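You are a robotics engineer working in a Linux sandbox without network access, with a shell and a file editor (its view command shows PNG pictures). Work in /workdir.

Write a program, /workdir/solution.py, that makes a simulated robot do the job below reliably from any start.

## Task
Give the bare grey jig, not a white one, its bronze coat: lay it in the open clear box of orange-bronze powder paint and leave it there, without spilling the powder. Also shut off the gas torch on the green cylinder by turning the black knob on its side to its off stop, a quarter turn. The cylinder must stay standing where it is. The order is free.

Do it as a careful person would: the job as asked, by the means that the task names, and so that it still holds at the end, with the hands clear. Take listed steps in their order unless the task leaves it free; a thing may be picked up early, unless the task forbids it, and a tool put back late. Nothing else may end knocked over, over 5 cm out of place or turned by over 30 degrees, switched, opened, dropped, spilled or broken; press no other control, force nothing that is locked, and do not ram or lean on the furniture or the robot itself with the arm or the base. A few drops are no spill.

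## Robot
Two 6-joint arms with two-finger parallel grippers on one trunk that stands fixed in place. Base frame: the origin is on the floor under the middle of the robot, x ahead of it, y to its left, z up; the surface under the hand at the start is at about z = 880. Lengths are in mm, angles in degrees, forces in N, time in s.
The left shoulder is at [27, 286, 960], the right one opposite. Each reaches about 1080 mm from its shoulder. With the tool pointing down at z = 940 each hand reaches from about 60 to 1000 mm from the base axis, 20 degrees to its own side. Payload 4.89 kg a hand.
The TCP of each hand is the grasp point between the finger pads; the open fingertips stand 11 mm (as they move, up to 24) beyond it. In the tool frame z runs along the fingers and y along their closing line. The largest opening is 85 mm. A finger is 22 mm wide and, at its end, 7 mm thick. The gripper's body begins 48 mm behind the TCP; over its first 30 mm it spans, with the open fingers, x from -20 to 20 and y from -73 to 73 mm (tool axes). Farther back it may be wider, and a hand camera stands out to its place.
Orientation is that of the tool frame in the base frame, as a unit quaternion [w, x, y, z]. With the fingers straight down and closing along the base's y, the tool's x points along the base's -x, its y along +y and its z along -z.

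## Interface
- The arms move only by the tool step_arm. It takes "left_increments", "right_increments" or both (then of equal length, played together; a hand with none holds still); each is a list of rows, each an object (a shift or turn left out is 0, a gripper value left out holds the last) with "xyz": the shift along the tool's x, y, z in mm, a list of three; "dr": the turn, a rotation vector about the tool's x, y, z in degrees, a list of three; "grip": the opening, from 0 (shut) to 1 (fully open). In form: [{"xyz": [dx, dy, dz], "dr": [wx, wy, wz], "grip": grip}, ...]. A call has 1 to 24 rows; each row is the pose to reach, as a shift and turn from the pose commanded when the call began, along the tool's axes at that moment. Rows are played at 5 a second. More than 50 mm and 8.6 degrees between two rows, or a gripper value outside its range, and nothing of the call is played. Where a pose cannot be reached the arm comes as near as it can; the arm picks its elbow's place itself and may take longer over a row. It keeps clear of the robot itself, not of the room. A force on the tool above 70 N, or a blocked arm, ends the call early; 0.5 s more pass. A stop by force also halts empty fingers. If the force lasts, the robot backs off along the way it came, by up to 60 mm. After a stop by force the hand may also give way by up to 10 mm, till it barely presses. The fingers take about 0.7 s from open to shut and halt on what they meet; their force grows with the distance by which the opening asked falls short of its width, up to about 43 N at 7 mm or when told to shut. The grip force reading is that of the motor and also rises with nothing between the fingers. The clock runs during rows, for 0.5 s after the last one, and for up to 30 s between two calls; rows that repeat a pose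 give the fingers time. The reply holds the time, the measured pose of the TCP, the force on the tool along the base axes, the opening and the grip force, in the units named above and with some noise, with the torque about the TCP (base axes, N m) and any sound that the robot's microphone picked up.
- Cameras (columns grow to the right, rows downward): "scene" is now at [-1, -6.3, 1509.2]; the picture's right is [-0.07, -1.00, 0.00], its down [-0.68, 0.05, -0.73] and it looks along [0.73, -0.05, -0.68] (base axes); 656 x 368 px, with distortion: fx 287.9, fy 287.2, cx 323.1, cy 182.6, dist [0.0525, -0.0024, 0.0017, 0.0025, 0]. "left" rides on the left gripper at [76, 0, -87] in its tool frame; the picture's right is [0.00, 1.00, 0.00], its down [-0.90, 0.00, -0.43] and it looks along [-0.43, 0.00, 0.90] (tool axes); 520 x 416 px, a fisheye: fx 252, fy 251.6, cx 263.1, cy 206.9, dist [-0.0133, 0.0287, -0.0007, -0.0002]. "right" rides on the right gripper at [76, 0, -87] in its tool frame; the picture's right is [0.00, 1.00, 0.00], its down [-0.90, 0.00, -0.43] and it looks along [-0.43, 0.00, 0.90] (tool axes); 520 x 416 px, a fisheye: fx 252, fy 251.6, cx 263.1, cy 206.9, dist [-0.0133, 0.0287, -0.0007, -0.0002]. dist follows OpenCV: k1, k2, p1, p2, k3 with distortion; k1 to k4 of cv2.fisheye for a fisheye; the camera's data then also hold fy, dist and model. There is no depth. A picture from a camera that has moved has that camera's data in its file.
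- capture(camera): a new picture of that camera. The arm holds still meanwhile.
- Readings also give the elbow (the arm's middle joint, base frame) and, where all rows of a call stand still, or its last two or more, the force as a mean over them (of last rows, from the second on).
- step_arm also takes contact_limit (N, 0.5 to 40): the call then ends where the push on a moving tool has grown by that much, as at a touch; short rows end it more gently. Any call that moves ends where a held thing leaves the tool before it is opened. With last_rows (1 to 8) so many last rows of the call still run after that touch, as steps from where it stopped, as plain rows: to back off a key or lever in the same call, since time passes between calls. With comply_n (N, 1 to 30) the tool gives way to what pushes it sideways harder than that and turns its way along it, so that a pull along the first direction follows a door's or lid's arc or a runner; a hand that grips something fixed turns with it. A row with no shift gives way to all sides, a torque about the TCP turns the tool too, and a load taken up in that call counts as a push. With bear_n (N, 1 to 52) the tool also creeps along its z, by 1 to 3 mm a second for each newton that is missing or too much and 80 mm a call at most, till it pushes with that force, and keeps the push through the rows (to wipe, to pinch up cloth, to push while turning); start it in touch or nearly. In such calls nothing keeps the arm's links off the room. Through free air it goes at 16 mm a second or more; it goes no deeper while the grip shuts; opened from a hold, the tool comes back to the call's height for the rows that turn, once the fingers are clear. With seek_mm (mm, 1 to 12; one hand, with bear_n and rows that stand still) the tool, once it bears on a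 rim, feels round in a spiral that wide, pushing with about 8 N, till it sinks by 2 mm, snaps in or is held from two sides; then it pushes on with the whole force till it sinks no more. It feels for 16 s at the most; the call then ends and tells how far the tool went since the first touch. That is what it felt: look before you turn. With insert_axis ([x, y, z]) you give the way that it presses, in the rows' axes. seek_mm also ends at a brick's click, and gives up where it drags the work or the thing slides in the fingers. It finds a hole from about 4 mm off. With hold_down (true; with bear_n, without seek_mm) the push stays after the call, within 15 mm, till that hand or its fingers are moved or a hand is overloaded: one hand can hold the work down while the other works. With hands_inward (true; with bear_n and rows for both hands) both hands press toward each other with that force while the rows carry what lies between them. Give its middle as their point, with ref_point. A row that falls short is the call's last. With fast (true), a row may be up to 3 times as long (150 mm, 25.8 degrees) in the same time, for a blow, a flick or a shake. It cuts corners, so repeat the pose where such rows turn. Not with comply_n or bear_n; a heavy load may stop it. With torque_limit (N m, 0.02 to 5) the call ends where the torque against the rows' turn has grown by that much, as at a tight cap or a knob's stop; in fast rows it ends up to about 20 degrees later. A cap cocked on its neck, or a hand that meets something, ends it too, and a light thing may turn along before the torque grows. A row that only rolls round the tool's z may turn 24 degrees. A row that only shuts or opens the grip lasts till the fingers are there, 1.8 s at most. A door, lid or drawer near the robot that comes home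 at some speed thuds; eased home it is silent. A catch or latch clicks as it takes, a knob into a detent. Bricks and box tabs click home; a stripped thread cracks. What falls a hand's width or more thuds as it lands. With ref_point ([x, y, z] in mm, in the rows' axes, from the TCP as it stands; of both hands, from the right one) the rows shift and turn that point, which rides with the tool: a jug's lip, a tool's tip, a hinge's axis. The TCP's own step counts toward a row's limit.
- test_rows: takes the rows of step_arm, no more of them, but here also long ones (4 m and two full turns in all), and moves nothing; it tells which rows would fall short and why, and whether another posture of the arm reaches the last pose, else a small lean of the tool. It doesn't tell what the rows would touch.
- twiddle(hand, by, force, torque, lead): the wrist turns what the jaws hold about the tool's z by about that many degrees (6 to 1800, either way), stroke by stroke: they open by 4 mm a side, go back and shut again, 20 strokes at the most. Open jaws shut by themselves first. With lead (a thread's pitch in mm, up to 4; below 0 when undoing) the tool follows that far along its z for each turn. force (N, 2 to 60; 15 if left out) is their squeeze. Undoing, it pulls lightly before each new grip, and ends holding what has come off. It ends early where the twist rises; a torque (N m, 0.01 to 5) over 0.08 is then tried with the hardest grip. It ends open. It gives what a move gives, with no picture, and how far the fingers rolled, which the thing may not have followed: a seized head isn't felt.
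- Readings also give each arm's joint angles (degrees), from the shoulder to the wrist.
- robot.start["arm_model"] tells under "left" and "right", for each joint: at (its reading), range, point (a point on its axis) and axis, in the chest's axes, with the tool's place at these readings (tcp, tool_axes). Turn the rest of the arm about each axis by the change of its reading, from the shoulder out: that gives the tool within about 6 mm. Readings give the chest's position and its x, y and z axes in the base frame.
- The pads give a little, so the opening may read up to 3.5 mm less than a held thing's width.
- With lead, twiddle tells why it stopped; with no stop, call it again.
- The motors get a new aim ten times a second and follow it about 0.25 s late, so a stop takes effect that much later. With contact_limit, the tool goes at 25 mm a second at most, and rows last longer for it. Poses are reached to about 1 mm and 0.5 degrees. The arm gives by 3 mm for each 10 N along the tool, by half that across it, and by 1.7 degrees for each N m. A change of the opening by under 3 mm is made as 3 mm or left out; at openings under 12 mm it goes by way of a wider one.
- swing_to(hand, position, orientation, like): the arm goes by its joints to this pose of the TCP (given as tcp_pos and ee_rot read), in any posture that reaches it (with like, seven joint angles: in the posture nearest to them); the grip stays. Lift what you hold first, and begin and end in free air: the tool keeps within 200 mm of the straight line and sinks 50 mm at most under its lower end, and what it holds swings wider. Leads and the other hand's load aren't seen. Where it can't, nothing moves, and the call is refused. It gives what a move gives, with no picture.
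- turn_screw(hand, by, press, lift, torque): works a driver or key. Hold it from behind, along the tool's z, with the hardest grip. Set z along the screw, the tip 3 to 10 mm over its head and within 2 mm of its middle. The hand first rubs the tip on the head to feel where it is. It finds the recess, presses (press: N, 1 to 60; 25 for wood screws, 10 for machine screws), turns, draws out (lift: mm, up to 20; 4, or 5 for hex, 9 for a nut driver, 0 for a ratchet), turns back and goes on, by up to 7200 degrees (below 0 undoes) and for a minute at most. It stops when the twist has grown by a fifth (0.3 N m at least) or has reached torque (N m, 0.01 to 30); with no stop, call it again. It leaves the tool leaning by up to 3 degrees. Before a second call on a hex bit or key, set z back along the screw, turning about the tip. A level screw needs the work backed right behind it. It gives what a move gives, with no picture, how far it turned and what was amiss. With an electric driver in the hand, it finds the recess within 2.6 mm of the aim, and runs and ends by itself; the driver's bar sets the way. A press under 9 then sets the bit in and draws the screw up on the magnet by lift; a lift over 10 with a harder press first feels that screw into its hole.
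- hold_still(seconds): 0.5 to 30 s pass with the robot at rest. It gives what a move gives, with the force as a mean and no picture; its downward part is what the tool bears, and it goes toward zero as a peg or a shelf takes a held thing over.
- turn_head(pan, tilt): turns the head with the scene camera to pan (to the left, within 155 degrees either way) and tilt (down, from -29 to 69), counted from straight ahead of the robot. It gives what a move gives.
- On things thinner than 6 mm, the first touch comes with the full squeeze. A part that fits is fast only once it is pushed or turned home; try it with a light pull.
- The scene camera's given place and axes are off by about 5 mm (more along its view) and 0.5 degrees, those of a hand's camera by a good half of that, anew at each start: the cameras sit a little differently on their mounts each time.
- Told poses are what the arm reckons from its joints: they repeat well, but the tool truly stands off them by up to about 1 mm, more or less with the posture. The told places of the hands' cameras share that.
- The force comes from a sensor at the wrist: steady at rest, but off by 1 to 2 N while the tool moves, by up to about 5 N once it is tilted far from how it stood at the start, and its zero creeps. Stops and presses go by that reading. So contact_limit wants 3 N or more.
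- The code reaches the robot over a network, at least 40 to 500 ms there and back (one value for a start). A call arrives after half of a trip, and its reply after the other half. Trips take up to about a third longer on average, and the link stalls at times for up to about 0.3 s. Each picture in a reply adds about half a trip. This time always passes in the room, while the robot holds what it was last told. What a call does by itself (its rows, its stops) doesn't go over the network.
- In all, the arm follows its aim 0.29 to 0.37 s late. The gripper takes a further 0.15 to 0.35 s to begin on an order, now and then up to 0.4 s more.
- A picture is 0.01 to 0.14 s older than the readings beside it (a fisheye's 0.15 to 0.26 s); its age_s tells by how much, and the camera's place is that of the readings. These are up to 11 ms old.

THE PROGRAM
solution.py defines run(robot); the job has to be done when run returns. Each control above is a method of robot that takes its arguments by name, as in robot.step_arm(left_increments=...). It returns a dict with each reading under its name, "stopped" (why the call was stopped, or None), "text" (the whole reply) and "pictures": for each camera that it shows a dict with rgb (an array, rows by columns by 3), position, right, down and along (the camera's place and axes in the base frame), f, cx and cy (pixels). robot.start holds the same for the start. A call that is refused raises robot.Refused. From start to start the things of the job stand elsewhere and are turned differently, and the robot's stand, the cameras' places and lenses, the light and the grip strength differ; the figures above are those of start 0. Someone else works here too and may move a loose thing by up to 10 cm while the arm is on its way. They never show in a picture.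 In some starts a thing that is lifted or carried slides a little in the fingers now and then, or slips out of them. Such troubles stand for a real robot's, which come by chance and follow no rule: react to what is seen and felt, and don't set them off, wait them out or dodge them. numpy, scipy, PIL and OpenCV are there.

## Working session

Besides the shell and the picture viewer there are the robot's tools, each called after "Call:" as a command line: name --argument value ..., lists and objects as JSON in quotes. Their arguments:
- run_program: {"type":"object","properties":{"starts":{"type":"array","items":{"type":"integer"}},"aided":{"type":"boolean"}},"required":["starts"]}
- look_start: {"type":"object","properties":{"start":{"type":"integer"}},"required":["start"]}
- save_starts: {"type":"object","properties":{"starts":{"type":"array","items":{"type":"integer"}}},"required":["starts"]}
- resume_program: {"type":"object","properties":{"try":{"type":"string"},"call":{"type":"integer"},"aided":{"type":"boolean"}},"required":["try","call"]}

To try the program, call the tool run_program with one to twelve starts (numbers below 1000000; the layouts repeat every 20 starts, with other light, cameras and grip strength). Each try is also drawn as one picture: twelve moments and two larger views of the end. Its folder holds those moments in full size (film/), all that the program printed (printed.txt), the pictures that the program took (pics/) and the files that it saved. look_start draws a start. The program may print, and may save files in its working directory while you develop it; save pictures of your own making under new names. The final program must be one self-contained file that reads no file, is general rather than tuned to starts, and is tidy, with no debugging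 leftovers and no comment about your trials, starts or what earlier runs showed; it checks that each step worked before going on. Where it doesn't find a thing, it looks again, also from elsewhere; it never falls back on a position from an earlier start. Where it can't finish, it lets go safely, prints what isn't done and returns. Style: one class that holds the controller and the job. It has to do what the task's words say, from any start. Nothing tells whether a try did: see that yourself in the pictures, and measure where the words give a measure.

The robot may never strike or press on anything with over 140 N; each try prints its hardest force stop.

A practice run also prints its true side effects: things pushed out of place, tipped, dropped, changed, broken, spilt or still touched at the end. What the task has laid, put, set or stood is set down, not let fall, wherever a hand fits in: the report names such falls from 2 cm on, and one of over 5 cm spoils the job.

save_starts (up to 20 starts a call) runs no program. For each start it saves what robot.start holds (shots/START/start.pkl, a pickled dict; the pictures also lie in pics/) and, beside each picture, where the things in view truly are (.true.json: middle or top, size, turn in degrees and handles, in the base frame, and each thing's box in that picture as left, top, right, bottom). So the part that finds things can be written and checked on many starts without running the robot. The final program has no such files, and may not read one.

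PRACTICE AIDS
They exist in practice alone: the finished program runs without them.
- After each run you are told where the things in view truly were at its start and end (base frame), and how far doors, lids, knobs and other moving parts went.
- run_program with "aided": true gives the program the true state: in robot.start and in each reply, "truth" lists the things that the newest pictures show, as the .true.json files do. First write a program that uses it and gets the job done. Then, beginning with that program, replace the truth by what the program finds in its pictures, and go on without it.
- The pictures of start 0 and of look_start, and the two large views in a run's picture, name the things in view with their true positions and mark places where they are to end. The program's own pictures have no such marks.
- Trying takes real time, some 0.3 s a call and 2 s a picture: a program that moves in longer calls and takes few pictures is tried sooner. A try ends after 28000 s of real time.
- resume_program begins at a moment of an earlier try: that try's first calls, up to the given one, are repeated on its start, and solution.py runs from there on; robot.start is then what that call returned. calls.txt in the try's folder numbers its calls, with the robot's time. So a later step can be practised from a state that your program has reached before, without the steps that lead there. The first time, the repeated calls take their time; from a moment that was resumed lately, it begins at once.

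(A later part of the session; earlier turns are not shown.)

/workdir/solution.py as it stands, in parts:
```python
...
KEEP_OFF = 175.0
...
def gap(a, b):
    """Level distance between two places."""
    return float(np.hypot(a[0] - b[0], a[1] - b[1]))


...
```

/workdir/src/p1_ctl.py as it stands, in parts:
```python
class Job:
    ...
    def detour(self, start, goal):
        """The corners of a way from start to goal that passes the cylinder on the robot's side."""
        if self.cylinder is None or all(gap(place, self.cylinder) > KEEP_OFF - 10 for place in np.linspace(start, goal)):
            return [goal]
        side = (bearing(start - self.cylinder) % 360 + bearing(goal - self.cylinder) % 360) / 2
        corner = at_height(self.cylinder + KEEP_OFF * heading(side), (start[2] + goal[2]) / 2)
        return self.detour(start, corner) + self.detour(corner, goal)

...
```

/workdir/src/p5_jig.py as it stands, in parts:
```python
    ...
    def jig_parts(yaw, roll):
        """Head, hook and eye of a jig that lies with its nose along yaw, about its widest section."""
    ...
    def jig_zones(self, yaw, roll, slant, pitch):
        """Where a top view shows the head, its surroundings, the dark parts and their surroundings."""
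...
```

```bash
cd /workdir; cat src/p3*.py src/p4*.py src/p5*.py
```

```text
    # ---- Seeing the torch ----

    @staticmethod
    def torch_parts(whole=True):
        """Convex parts of the torch in its own frame; without whole, those round about its axis."""
        parts = [lathe([(47.8, 60), (47.8, 133), (46, 141), (41, 149), (32, 156), (12, 161)]),
                 lathe([(11.3, 160), (11.3, 167)]),
                 lathe([(14.4, 166), (14.4, 181)]),
                 lathe([(13.5, 181), (14.7, 197), (14, 205), (10.8, 215), (8, 226)])]
        if whole:
            parts += [lathe([(12, 17), (13, 19), (13, 26.5), (11.5, 28.5)], (0, 0, KNOB[2]), axis=0),
                      lathe([(6, 0), (6, 18)], (0, 0, KNOB[2]), axis=0),
                      lathe([(5.5, 183), (6.5, 210), (5.5, 222)], (-13.4, 7.7, 0)),
                      lathe([(4.2, 226), (4.2, 243)]),
                      np.vstack([lathe([(5, 243)]), lathe([(5.5, 283)], (-28, -10, 0))])]
        return parts

    def torch_rim(self, view, foot, azimuth, whole=True):
        """Points, in the torch's frame, of its dark outline that this view can see, with their normals."""
        axes = about_z(azimuth)
        mask, points, normals = silhouette(view, [part @ axes.T + foot for part in self.torch_parts(whole)])
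        pixels = project(view, points)
        points = (points - foot) @ axes
        keep = sample(mask.astype(np.float32), pixels + 2 * normals) < 0.1
        keep &= sample(view.seen, pixels + 3 * normals) > 0.9
        keep &= (points[:, 2] > 134) & (points[:, 2] < 275)
        return points[keep], normals[keep]

    def torch_contrast(self, views, feet, azimuth, whole=True, reach=2.0):
        """How well the torch's outline shows in the views, for each of several places of its foot."""
        scores = []
        for view in views:
            points, normals = self.torch_rim(view, feet.mean(0), azimuth, whole)
            pixels = project(view, points @ about_z(azimuth).T + feet[:, None])
            scores.append(edge_contrast(view.log[..., 2], pixels, normals, reach))
        scores = np.hstack(scores)
        return scores.sum(1) / max(scores.shape[1], 60)

    def refine_torch(self, views, foot, azimuth):
        """Fits the torch's foot and the knob's azimuth to the edges in the views."""
        pose = np.r_[foot, azimuth]
        for reach in (4.0, 3.0, 2.0, 2.0):
            matches = []
            for view in views:
                points, normals = self.torch_rim(view, pose[:3], pose[3])
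                pixels = project(view, points @ about_z(pose[3]).T + pose[:3])
                found, clear = find_edges(view.rgb[..., 2], pixels, normals, reach)
                trust = clear * np.where((points[:, 2] > 164) & (points[:, 2] < 228), 1.0, 0.4)
                matches.append((view, points, normals * trust[:, None], found))

            def misfit(trial):
                axes = about_z(trial[3])
                errors = [((project(view, points @ axes.T + trial[:3]) - found) * normals).sum(1)
                          for view, points, normals, found in matches]
                return np.concatenate([*errors, (trial - pose) / 5])
            pose = least_squares(misfit, pose, loss='soft_l1', f_scale=0.5).x
        return SimpleNamespace(foot=pose[:3], azimuth=pose[3], knob=pose[:3] + about_z(pose[3]) @ KNOB,
                               score=self.torch_contrast(views, pose[None, :3], pose[3])[0])

    def fit_torch(self, views, guess):
        """Searches round a rough place of the cylinder's foot, and over all azimuths of the knob."""
        for view in views:
            self.apply_mount(view)
        feet = guess + lattice(*[np.arange(-44, 45, 2)] * 2, [-3, 0, 3]).reshape(-1, 3)
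        foot = feet[self.torch_contrast(views, feet, 0, whole=False, reach=3.0).argmax()]
        feet = foot + lattice(*[np.arange(-3, 4, 1.5)] * 3).reshape(-1, 3)
        azimuths = np.arange(0, 360, 8)
        scores = np.array([self.torch_contrast(views, feet, azimuth) for azimuth in azimuths])
        turn, place = np.unravel_index(scores.argmax(), scores.shape)
        return self.refine_torch(views, feet[place], azimuths[turn])

    def flame_shows(self, view):
        """Whether the air beyond the nozzle is bluer than the air beside it."""
        blue = cv2.GaussianBlur(view.log[..., 2] - view.log[..., 0], (0, 0), 1.2)
        left, middle, right = (sample(blue, project(view, (FLAME + [0, side, 0]) @ about_z(self.torch.azimuth).T
                                                    + self.torch.foot)) for side in (-16, 0, 16))
        return np.median(middle - (left + right) / 2) > 0.1

    # ---- Seeing the cylinder and the box ----

    @staticmethod
    def top_view(view, low, high, z, pitch):
        """The view laid onto a level rectangle: its places, log colours and where it is seen."""
        places = lattice(np.arange(low[0], high[0], pitch), np.arange(low[1], high[1], pitch), [z])[:, :, 0]
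        pixels = project(view, places).astype(np.float32)
        colours = cv2.remap(view.log, pixels, None, cv2.INTER_LINEAR, borderMode=cv2.BORDER_REPLICATE)
        return places, colours, cv2.remap(view.seen, pixels, None, cv2.INTER_LINEAR) > 0.99

    @staticmethod
    def tints(view):
        """Log red/green, green/blue and brightness, each against the middle value of the picture."""
        red, green, blue = np.moveaxis(cv2.GaussianBlur(view.log, (0, 0), 0.7), -1, 0)
        usable = (view.seen > 0) & (view.rgb.max(2) < 250)
        return [tint - np.median(tint[usable]) for tint in (red - green, green - blue, green)]

    def spot_cylinder(self, view):
        """The place on the table that best explains a green label of the cylinder's size, or None."""
        warm, yellow, _ = self.tints(view)
        green = np.clip(np.minimum(-warm, yellow) / 0.3, 0, 1) * view.seen
        feet = lattice(np.arange(350, 1050, 5), np.arange(-650, 650, 5), [self.table]).reshape(-1, 3)
        front = (view.position - feet) * [1, 1, 0]
        front /= np.linalg.norm(front, axis=1, keepdims=True) + 1e-9
        side = np.cross(UP, front)

        def greenness(spots):
            return np.mean([sample(green, project(view, feet + a * front + b * side + h * UP))
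                            for a, b, h in spots], axis=0)
        label = [(a, b, h) for a, b in ((48, 0), (43, 20), (43, -20), (29, 38), (29, -38)) for h in (68, 96, 125)]
        around = [(0, b, h) for b in (-62, 62) for h in (68, 96, 125)]
        around += [(48, b, h) for b in (-15, 15) for h in (48, 144)]
        scores = greenness(label) - greenness(around)
        return feet[scores.argmax()] if scores.max() > 0.4 else None

    def powder_map(self, view):
        """From 0 to 1 for each pixel: how much it has the colour of the bronze powder."""
        warm, yellow, light = self.tints(view)
        misfit = ((warm - 0.19) / 0.11) ** 4 + ((yellow - 0.22) / 0.15) ** 4 + (np.minimum(light, 0) / 0.5) ** 4
        return (1 / (1 + misfit)).astype(np.float32)

    def spot_box(self, view, low, high, pitch, least):
        """The powder-coloured rectangle of the box's size within the given bounds, or None."""
        reach = int(70 / pitch)
        places, _, seen = self.top_view(view, np.subtract(low[:2], 70), np.add(high[:2], 70),
                                        self.table + POWDER_HEIGHT, pitch)
        seen = seen.astype(np.float32)
        powder = sample(self.powder_map(view), project(view, places)) * seen
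        offsets = lattice(*[np.arange(-reach, reach + 1) * pitch] * 2)
        best = None
        for yaw in np.arange(-90, 90, 3):
            outside = (abs(offsets @ about_z(yaw)[:2, :2]) - POWDER_HALF).max(-1)
            means = []
            for zone in (outside < 0, (outside >= 0) & (outside < 12)):
                zone = (zone / zone.sum()).astype(np.float32)
                total, share = (cv2.matchTemplate(image, zone, cv2.TM_CCORR) for image in (powder, seen))
                means.append(total / np.maximum(share, 0.55))
            _, score, _, (column, row) = cv2.minMaxLoc(means[0] - means[1])
            if best is None or score > best.score:
                best = SimpleNamespace(place=places[row + reach, column + reach], yaw=float(yaw), score=score)
        return best if best.score > least else None

    def box_near(self, view, place):
        """The box as a hand picture shows it round the place where it is expected, or None."""
        return self.spot_box(view, place - 140, place + 140, 1.5, least=0.55)

    def grey_in_powder(self, view, box):
        """The area, in square mm, that is grey and lies within the powder's outline, so is not the rim."""
        spots = lattice(*[np.arange(-half, half + 1) for half in POWDER_HALF], [0])[:, :, 0]
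        pixels = project(view, spots @ about_z(box.yaw).T + box.place)
        warm, yellow, _ = self.tints(view)
        tint, seen = sample(warm + yellow, pixels), sample(view.seen, pixels) > 0.99
        tint -= np.median(tint)
        powder = cv2.morphologyEx((seen & (tint > -0.1)).astype(np.uint8), cv2.MORPH_OPEN, np.ones((5, 5)))
        if not powder.any():
            return 0
        within = cv2.fillConvexPoly(np.zeros_like(powder), cv2.convexHull(cv2.findNonZero(powder)), 1)
        within = cv2.erode(within, np.ones((7, 7)), borderValue=0)
        return int(within[seen & (tint < -0.22)].sum())

    # ---- Seeing the jig ----

    @staticmethod
    def jig_parts(yaw, roll):
        """Head, hook and eye of a jig that lies with its nose along yaw, about its widest section."""
        head = np.vstack([lathe([(1, -22)], (0, 0, -0.5), axis=0), lathe([(1, 0)], axis=0) * [1, 4.8, 5.8],
                          [[9.5, 0, 7.2]]])
        bend = np.radians(np.arange(0, 181, 20))
        hook = np.vstack([[[-24, 0, -0.5]], np.c_[-37.5 - 6.7 * np.sin(bend), 0 * bend, 6.2 - 6.7 * np.cos(bend)],
                          [[-30, 0, 12.3]]])
        eye = np.array([[-1.7, 0, 7.0], [-1.7, 0, 10.0]])
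        axes = Rotation.from_euler('xyz', [roll, -7, yaw], degrees=True).as_matrix()
        return [part @ axes.T for part in (head, hook, eye)]

    def jig_maps(self, view, low, high, pitch):
        """A top view of what marks a jig on the table: a bluish or dark head and a thin dark hook."""
        places, colours, seen = self.top_view(view, low, high, self.table + JIG_HEIGHT, pitch)
        tint = colours[..., 2] - colours[..., 0]
        plain = seen & (colours.max(2) < np.log(245))
        if plain.any():
            tint = np.where(plain, tint - np.median(tint[plain]), 0)
        levels = np.clip(128 + 400 * cv2.GaussianBlur(tint, (0, 0), 0.6 / pitch), 0, 255).astype(np.uint8)
        blue = (levels.astype(np.float32) - cv2.medianBlur(levels, int(36 / pitch) | 1)) / 400
        light = cv2.GaussianBlur(colours.mean(2), (0, 0), 0.4 / pitch)
        thin, thick = (cv2.morphologyEx(light, cv2.MORPH_BLACKHAT, cv2.getStructuringElement(
            cv2.MORPH_ELLIPSE, (int(size / pitch) | 1,) * 2)) for size in (5, 15))
        metal = np.maximum(blue / 0.1, np.minimum((thick - 0.08) / 0.3, 1 + blue / 0.03))
        return SimpleNamespace(places=places, light=light, metal=np.clip(metal, -0.3, 1) * seen,
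                               dark=np.clip(thin / 0.2, 0, 1) * seen)

    def jig_zones(self, yaw, roll, slant, pitch):
        """Where a top view shows the head, its surroundings, the dark parts and their surroundings."""
        reach = int(JIG_REACH / pitch)
        head, hook, eye = (np.round(((part[:, :2] + part[:, 2:] * slant)[:, ::-1] / pitch + reach) * 16).astype(np.int32)
                           for part in self.jig_parts(yaw, roll))
        body, wire = np.zeros((2, 2 * reach + 1, 2 * reach + 1), np.uint8)
        cv2.fillConvexPoly(body, cv2.convexHull(head), 1, shift=4)
        cv2.polylines(wire, [hook, eye], False, 1, shift=4)
        off_body, off_wire = (cv2.distanceTransform(1 - mask, cv2.DIST_L2, 3) * pitch for mask in (body, wire))
        zones = (body & (off_wire > 1.5), (off_body > 0) & (off_body < 6),
                 wire, (off_wire > 1.8) & (off_wire < 5) & (off_body > 1))
        return [(zone / zone.sum()).astype(np.float32) for zone in zones]

    def fit_jig(self, view, near, leeway, pitch):
        """The jig's pose that best explains the view near a place, and how much it looks like the bare jig."""
        near = at_height(near, self.table + JIG_HEIGHT)
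        maps = self.jig_maps(view, near - leeway - JIG_REACH, near + leeway + JIG_REACH, pitch)
        slant = (near - view.position)[:2] / (view.position[2] - near[2])

        def match(yaw, roll):
            body, round_body, wire, round_wire = self.jig_zones(yaw, roll, slant, pitch)
            heads = cv2.matchTemplate(maps.metal, body - round_body, cv2.TM_CCORR)
            hooks = cv2.matchTemplate(maps.dark, wire - round_wire, cv2.TM_CCORR)
            _, score, _, (column, row) = cv2.minMaxLoc(heads + 0.6 * hooks)
            return SimpleNamespace(yaw=wrap(yaw), roll=roll, score=score, head=heads[row, column],
                                   hook=hooks[row, column], corner=(row, column))
        rough = [match(yaw, roll) for yaw in range(0, 360, 12) for roll in (0, 84, -84)]
        rough.sort(key=lambda fit: -fit.score)
        jig = max((match(fit.yaw + turn, fit.roll) for fit in rough[:4] for turn in range(-6, 7, 2)),
                  key=lambda fit: fit.score)

        body, round_body = (np.argwhere(zone) + jig.corner for zone in self.jig_zones(jig.yaw, jig.roll, slant, pitch)[:2])
        jig.place = maps.places[tuple(np.add(jig.corner, int(JIG_REACH / pitch)))]
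        table_light = (np.median(maps.light[tuple(round_body.T)]) + np.median(view.log.mean(2)[view.seen > 0])) / 2
        jig.whiteness = np.median(maps.light[tuple(body.T)]) - table_light
        jig.likeness = jig.score - 0.7 * self.runs_on(view, jig)
        return jig

    @staticmethod
    def runs_on(view, jig):
        """The contrast of whatever goes on in line beyond a fit's ends, as a tool or an edge does and no jig."""
        light, contrasts = cv2.GaussianBlur(view.log.mean(2), (0, 0), 0.7), []
        for start, end in ((14, 60), (-50, -90)):
            strip = lattice(np.linspace(start, end, 20), np.arange(-7, 8), [0])[:, :, 0]
            for turn in range(-16, 17, 4):
                pixels = project(view, strip @ about_z(jig.yaw + turn).T + jig.place)
                across = np.ptp(detrend(sample(light, pixels)), axis=1) * sample(view.seen, pixels).min(1)
                contrasts.append(np.percentile(across, 30))
        return max(contrasts)

    def jig_candidates(self, view, low, high, count=10):
        """Places within the bounds where a small grey thing lies alone on the table, likeliest first."""
        pitch = 1.5
        maps = self.jig_maps(view, np.subtract(low[:2], 25), np.add(high[:2], 25), pitch)
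        spots = cv2.GaussianBlur(maps.metal, (0, 0), 3.5 / pitch) - 1.5 * cv2.GaussianBlur(abs(maps.metal), (0, 0), 16 / pitch)
        rows, columns = np.nonzero((spots == maximum_filter(spots, int(30 / pitch))) & (spots > 0.05))
        order = np.argsort(-spots[rows, columns])[:count]
        return maps.places[rows[order], columns[order]]
```

```bash
cd /workdir; cat src/p6*.py src/p7*.py
```

```text
    # ---- Shutting off the torch ----

    def shut_off_torch(self):
        self.find_torch()
        self.face_knob()
        least_turn = 87
        for _ in range(4):
            if not self.aim_at_knob():
                self.withdraw()
                self.find_torch()
                self.face_knob()
                continue
            at_stop = False
            if self.grip_knob():
                at_stop, least_turn = self.turn_knob(least_turn), 0
            self.let_go_of_knob()
            if at_stop and not self.flame_shows(self.look()):
                return
        raise RuntimeError('the knob was not felt at its stop with the flame out')

    def find_torch(self):
        """Finds the cylinder from the head, then measures the torch from two sides with the hand."""
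        self.set_opening(FULL_OPENING)
        for headings in ((20, -40), (5, -25), (30, -15)):
            places = (self.spot_cylinder(view) for view in self.head_views())
            self.cylinder = next((place for place in places if place is not None), None)
            if self.cylinder is None:
                raise RuntimeError('the green cylinder was not found')
            centre = at_height(self.cylinder, self.table + 186)
            self.travel(centre - 260 * heading(headings[0]), headings[0])
            views = []
            for yaw in headings:
                halfway = (self.yaw() + yaw) / 2
                self.move(*[(centre - 115 * heading(turn), downward(turn, 60)) for turn in (halfway, yaw)])
                views.append(self.look())
            self.move((centre - 260 * heading(headings[1]) + 50 * UP, downward(headings[1])))
            torch = self.fit_torch(views, self.cylinder)
            if torch.score > 0.68:
                self.torch, self.side_view = torch, views[0]
                self.cylinder, self.table = torch.foot, torch.foot[2]
                return
        raise RuntimeError('the torch could not be made out')

    def knob_pose(self, distance, roll=0.0):
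        """The level hand on the knob's axis, with the TCP that far in front of the knob's middle."""
        return self.torch.knob + distance * heading(self.torch.azimuth), level(self.torch.azimuth + 180, roll)

    def before_knob(self):
        """The pose, above and well off the knob, where the arm changes its posture."""
        place, axes = self.knob_pose(130)
        return place + [-60, 0, 100], axes

    def face_knob(self):
        """Swings the arm into the posture in which the hand points level at the knob."""
        for shift, yaw in (((-170, 250, 320), -60), ((-250, 300, 320), -30), ((-220, 200, 380), 0), ((-300, 350, 280), -75)):
            self.travel(self.torch.foot + shift, yaw)
            try:
                return self.swing(*self.before_knob(), posture=[15, 35, 0, 60, 10, -31, 0])
            except self.robot.Refused:
                continue
        raise RuntimeError('the arm cannot face the knob')

    def aim_at_knob(self):
        """Measures the knob with the camera on either side of its axis and above; tells whether it is still there."""
        views = []
        for rolls in ([-90], [0, 90], [0]):
            self.move(*[self.knob_pose(70, roll) for roll in rolls])
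            views.append(self.look())
        for view in (self.side_view, *views):
            self.apply_mount(view)
        torch = self.refine_torch([self.side_view, *views], self.torch.foot, self.torch.azimuth)
        if self.torch_contrast(views, torch.foot[None], torch.azimuth)[0] < 0.45:
            return False
        self.torch = torch
        return True

    def grip_knob(self):
        """Closes the fingers on the knob's rim; tells whether they hold something of its size."""
        self.set_opening(44)
        self.move(self.knob_pose(45))
        if self.follow([self.knob_pose(20.5)], step=5, contact_limit=5):
            return False
        self.move(self.knob_pose(20.5))
        self.set_opening(20)
        return 23 < self.opening() < 30

    def roll_hand(self, angle, step, **limit):
        """Rolls the hand clockwise as it faces the knob; tells whether the torque limit ended the roll."""
        rows = [{'dr': [0, 0, float(turn)]} for turn in np.arange(step, angle + step / 2, step)]
        return 'torque' in (self.call('step_arm', left_increments=rows, **limit)['stopped'] or '')

    def turn_knob(self, least_turn):
        """Turns the held knob toward off, the last part slowly; tells whether it met its stop after least_turn."""
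        start = self.pose()[1]
        if least_turn:
            self.roll_hand(least_turn - 7, 5, torque_limit=0.25)
        for _ in range(8):
            stopped = self.roll_hand(21, 1.5, torque_limit=0.08)
            turned = Rotation.from_matrix(start.T @ self.pose()[1]).as_rotvec(degrees=True)[2]
            if stopped and turned >= least_turn:
                self.roll_hand(2, 2)
                return True
            if turned > 95:
                break
        return False

    def let_go_of_knob(self):
        self.set_opening(42)
        self.move((self.knob_pose(70)[0], self.pose()[1]), step=15)
        self.move(self.knob_pose(70))
        self.set_opening(FULL_OPENING)

    def leave_knob(self):
        """Backs off the knob and swings the arm back into the posture with the fingers down."""
        if gap(self.pose()[0], self.torch.knob) < 60:
            self.let_go_of_knob()
        self.move(self.before_knob())
        for place in ((500, 150, 270), (450, 250, 300), (400, 350, 340)):
            try:
                return self.swing(place + self.table * UP, downward(), posture=[15, 0, 0, 85, 80, 90, 15])
            except self.robot.Refused:
                continue
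        raise RuntimeError('the arm cannot leave the posture for the knob')

    # ---- Coating the jig ----

    def coat_jig(self):
        box, last_seen = self.find_box(), None
        for opening in (36, 36, 25, 36, 25, 48, 25, 36):
            jig = self.find_jig(last_seen)
            if jig is None:
                if self.jig_lies_in(box):
                    return
                raise RuntimeError('the bare jig was not found')
            last_seen = jig.place
            try:
                if not self.pick_jig(jig, opening):
                    continue
                if not self.lay_jig(box):
                    self.set_jig_down()
                    box = self.find_box()
                    continue
            except RuntimeError:
                if not self.held or self.grips_jig():
                    raise
                print('The jig slipped out of the fingers; looking for it.')
                self.held = None
            last_seen = self.pose()[0]
            if gap(last_seen, box.place) < 120 and self.jig_lies_in(box):
                return
        raise RuntimeError('the jig could not be brought to the box')

    def look_down_on(self, place, height):
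        """A hand picture of a place on the table, slanting from the robot's side, fingers open."""
        short = 60 - 0.1 * height
        yaw = max((0, -30, 30, -60, 60), key=lambda turn: min(self.clearance(place - short * heading(turn), turn), 40))
        goal = at_height(place - short * heading(yaw), self.table + height)
        goal -= max(gap(goal, ARM_AXIS) - reach_at(goal[2]) - 50, 0) * heading(bearing(goal - ARM_AXIS))
        self.travel(self.kept_off(goal), yaw, slack=100)
        if self.opening() < FULL_OPENING - 2:
            self.set_opening(FULL_OPENING)
        return self.look()

    def box_guesses(self):
        """Yields what looks like the box, or None, first from the head and then from high up with the hand."""
        for view in self.head_views():
            yield self.spot_box(view, (350, -500), (1000, 550), 3.0, least=0.25)
        for y in (100, 300, -100):
            view = self.look_down_on(np.array([600.0, y, 0.0]), 300)
            yield self.spot_box(view, (400, y - 250), (950, y + 250), 2.0, least=0.4)

    def find_box(self):
        """Checks each guess, and measures the box, from above with the hand."""
        for guess in self.box_guesses():
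            box = guess and self.box_near(self.look_down_on(guess.place, 150), guess.place)
            if box:
                return box
        raise RuntimeError('the box of bronze powder was not found')

    def jig_lies_in(self, box):
        """Looks into the box, if need be twice, for the jig's grey head."""
        for height in (110, 170):
            view = self.look_down_on(box.place, height)
            seen = self.box_near(view, box.place)
            if seen and self.grey_in_powder(view, seen) >= 25:
                return True
        return False

    def find_jig(self, last_seen):
        """Searches where the jig was last seen, then the whole table, and checks each find from close by."""
        searches = [] if last_seen is None else [(last_seen, 140, last_seen - 150, last_seen + 150)]
        for x, y in ((530, 110), (530, -120), (530, 330), (390, 0), (390, 250), (390, -220), (660, 200)):
            searches.append((np.array([x, y, 0.0]), 180, *WORK_AREA))
        rejected = []
        for place, height, low, high in searches:
            view = self.look_down_on(place, height)
            fits = [self.fit_jig(view, spot, 16, 1.0) for spot in self.jig_candidates(view, low, high)]
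            for fit in sorted(fits, key=lambda fit: fit.whiteness - fit.likeness):
                looks = sum(gap(fit.place, other) < 20 for other in rejected)
                if fit.likeness < 0.62 or fit.head < 0.42 or fit.whiteness > 0.35 or looks > 1:
                    continue
                jig = self.fit_jig(self.look_down_on(fit.place, 80 + 25 * looks), fit.place, 14, 0.6)
                if jig.likeness > 0.88 and jig.head > 0.5 and jig.whiteness < 0.18:
                    return jig
                rejected.append(fit.place)
        return None

    @staticmethod
    def reachable_yaws(yaw, spacing):
        return [turn for turn in yaw + np.arange(-360, 361, spacing) if YAW_RANGE[0] <= turn <= YAW_RANGE[1]]

    def grips_jig(self):
        self.call('hold_still', seconds=0.5)
        return 4 < self.opening() < 24

    def pick_jig(self, jig, opening):
        """Takes the jig by the widest part of its head, if a last look shows it unmoved; tells whether it is held."""
        yaw = max(self.reachable_yaws(jig.yaw, 180), key=lambda turn: (
            10 * min(self.clearance(jig.place, turn), 30) - abs(turn) - abs(turn - self.yaw()) / 4))
        if self.clearance(jig.place, yaw) < 5:
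            raise RuntimeError('the jig lies too close to the cylinder')
        self.set_opening(opening)
        self.travel(at_height(jig.place, self.tips_at(40)), yaw)
        seen = self.fit_jig(self.look(), jig.place, 14, 0.6)
        if gap(seen.place, jig.place) < 6 and abs(wrap(seen.yaw - jig.yaw)) < 12 and seen.head > 0.35:
            jig = seen
        elif seen.head < 0.35 or seen.score > 0.9:
            return False
        yaw += wrap(jig.yaw - yaw, 180)
        middle = jig.place + about_z(jig.yaw) @ [-1.5, -2.0 * np.sign(jig.roll), 0]
        self.move(hanging(at_height(middle, self.tips_at(22)), yaw))
        lean = np.hypot(*self.pose()[1][:2, 2])
        if self.feel_down(-7, force=4) < 3 + 27 * lean:
            self.move_to_height(self.pose()[0][2] + 1.7)
            self.set_opening(0)
            if self.grips_jig():
                nose = 1 if abs(wrap(jig.yaw - yaw)) < 90 else -1
                self.held = SimpleNamespace(place=middle, yaw=yaw, nose=nose, width=self.opening())
                self.lift_jig()
                return True
        self.let_go(opening)
        return False

    def carry_z(self):
        """The TCP's z for carrying: just clear of the box's rim, so that the jig cannot fall far.

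        A jig that is held on its side can flip upright in the fingers, and may then hang hook down.
        """
        if abs(self.opening() - self.held.width) > 3:
            return self.tips_at(RIM_HEIGHT + 42)
        return self.tips_at(RIM_HEIGHT + (25 if self.held.width > 14 else 15))

    def lift_jig(self):
        """Checks the grip and goes to the height for carrying."""
        if not self.grips_jig():
            raise RuntimeError('the jig is no longer in the fingers')
        if abs(self.pose()[0][2] - self.carry_z()) > 2:
            self.move_to_height(self.carry_z(), step=10)

    def let_go(self, opening):
        """Opens the fingers that far and draws them up."""
        self.set_opening(opening)
        self.held = None
        self.move_to_height(self.tips_at(60), step=10)

    def short_of(self, box):
        """A place where the carried jig is just clear of the box, on the hand's side and off the cylinder."""
        place = self.pose()[0]
        for _ in range(3):
            place = self.kept_off(box.place + 125 * heading(bearing(place - box.place)))
        return at_height(place, self.carry_z())

    def poses_over(self, box):
        """The places to see the box from and to centre the held jig in it, and a yaw off the cylinder for both."""
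        reach = -JIG_MIDDLE * self.held.nose
        outline = np.vstack([lattice([-27, 27], [-8, 8], [0]).reshape(-1, 3),
                             lattice([reach - 11, reach + 11], [-20, 20], [0]).reshape(-1, 3)])

        def places(yaw):
            return [at_height(box.place + ahead * heading(yaw), self.carry_z()) for ahead in (20, reach)]

        def room(yaw):
            return min(self.clearance(place, yaw) for place in places(yaw))

        def merit(yaw):
            margin = (POWDER_HALF - abs(outline @ about_z(yaw - box.yaw).T)[:, :2]).min()
            return 3 * min(room(yaw), 20) + 2 * margin - (abs(yaw) + abs(yaw - self.yaw()) / 2) / 30
        best = max(self.reachable_yaws(box.yaw, 10), key=merit)
        if room(best) < 5:
            raise RuntimeError('the box stands too close to the cylinder')
        return *places(best), best

    def lay_jig(self, box):
        """Carries the jig to the box, measures that anew, and lets go in the powder; tells whether it did."""
        self.travel(self.short_of(box), self.poses_over(box)[2], step=25)
        for _ in range(4):
            self.lift_jig()
            lookout, _, yaw = self.poses_over(box)
            self.travel(lookout, yaw, step=25)
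            self.lift_jig()
            seen = self.box_near(self.look(), box.place)
            if seen is None:
                return False
            settled = gap(seen.place, box.place) < 8 and abs(wrap(seen.yaw - box.yaw, 180)) < 10
            box.place, box.yaw = seen.place, seen.yaw
            if settled:
                self.travel(*self.poses_over(box)[1:], step=15)
                if self.feel_down(2, force=3) > POWDER_HEIGHT + 2:
                    return False
                self.let_go(max(22, self.opening() + 7))
                return True
        return False

    def set_jig_down(self):
        """Lays the held jig back on the table where it was taken from."""
        self.lift_jig()
        self.travel(at_height(self.held.place, self.carry_z()), self.held.yaw, step=25)
        self.feel_down(-5, force=4)
        self.let_go(36)


def run(robot):
    Job(robot).run()
```

```bash
cd /workdir; python - <<'EOF'
import re
def sub(path, old, new):
    s = open(path).read()
    assert s.count(old) == 1, (path, old, s.count(old))
    open(path, 'w').write(s.replace(old, new))

sub('src/p1_ctl.py',
"""        if self.cylinder is None or all(gap(place, self.cylinder) > KEEP_OFF - 10 for place in np.linspace(start, goal)):
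            return [goal]
""",
"""        line = np.linspace(start, goal)
        if self.cylinder is None or all(gap(place, self.cylinder) > KEEP_OFF - 10 for place in line):
            return [goal]
""")
sub('src/p5_jig.py',
"""        head, hook, eye = (np.round(((part[:, :2] + part[:, 2:] * slant)[:, ::-1] / pitch + reach) * 16).astype(np.int32)
                           for part in self.jig_parts(yaw, roll))
""",
"""        flat = [(part[:, :2] + part[:, 2:] * slant)[:, ::-1] for part in self.jig_parts(yaw, roll)]
        head, hook, eye = (np.round((part / pitch + reach) * 16).astype(np.int32) for part in flat)
""")
sub('src/p5_jig.py',
"""        body, round_body = (np.argwhere(zone) + jig.corner for zone in self.jig_zones(jig.yaw, jig.roll, slant, pitch)[:2])
""",
"""        zones = self.jig_zones(jig.yaw, jig.roll, slant, pitch)
        body, round_body = (np.argwhere(zone) + jig.corner for zone in zones[:2])
""")
sub('src/p5_jig.py',
"""        spots = cv2.GaussianBlur(maps.metal, (0, 0), 3.5 / pitch) - 1.5 * cv2.GaussianBlur(abs(maps.metal), (0, 0), 16 / pitch)
""",
"""        clutter = cv2.GaussianBlur(abs(maps.metal), (0, 0), 16 / pitch)
        spots = cv2.GaussianBlur(maps.metal, (0, 0), 3.5 / pitch) - 1.5 * clutter
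""")
sub('src/p6_knob.py',
"""        for shift, yaw in (((-170, 250, 320), -60), ((-250, 300, 320), -30), ((-220, 200, 380), 0), ((-300, 350, 280), -75)):
""",
"""        for shift, yaw in (((-170, 250, 320), -60), ((-250, 300, 320), -30),
                           ((-220, 200, 380), 0), ((-300, 350, 280), -75)):
""")
EOF
sh dev/mk.sh final; awk 'length>120 {print FILENAME": "FNR": "length}' solution.py; grep -n -i -E "dbg|debug|trace|open\(|import |truth|trial|start [0-9]" solution.py; python -m pyflakes solution.py 2>&1 | head; md5sum solution.py; tail -5 solution.py
```

```text
969 solution.py
5:from types import SimpleNamespace
7:import cv2
8:import numpy as np
9:from scipy.ndimage import map_coordinates, maximum_filter
10:from scipy.optimize import least_squares
11:from scipy.signal import detrend
12:from scipy.spatial.transform import Rotation
384:            def misfit(trial):
385:                return np.r_[((project(view, points - trial) - found) * normals).sum(1) * clear, trial / 20]
447:            def misfit(trial):
448:                axes = about_z(trial[3])
449:                errors = [((project(view, points @ axes.T + trial[:3]) - found) * normals).sum(1)
451:                return np.concatenate([*errors, (trial - pose) / 5])
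python3.13: No module named pyflakes
1e590b55479bd2e4ed2364b13798e178  solution.py
        self.let_go(36)


def run(robot):
    Job(robot).run()
```

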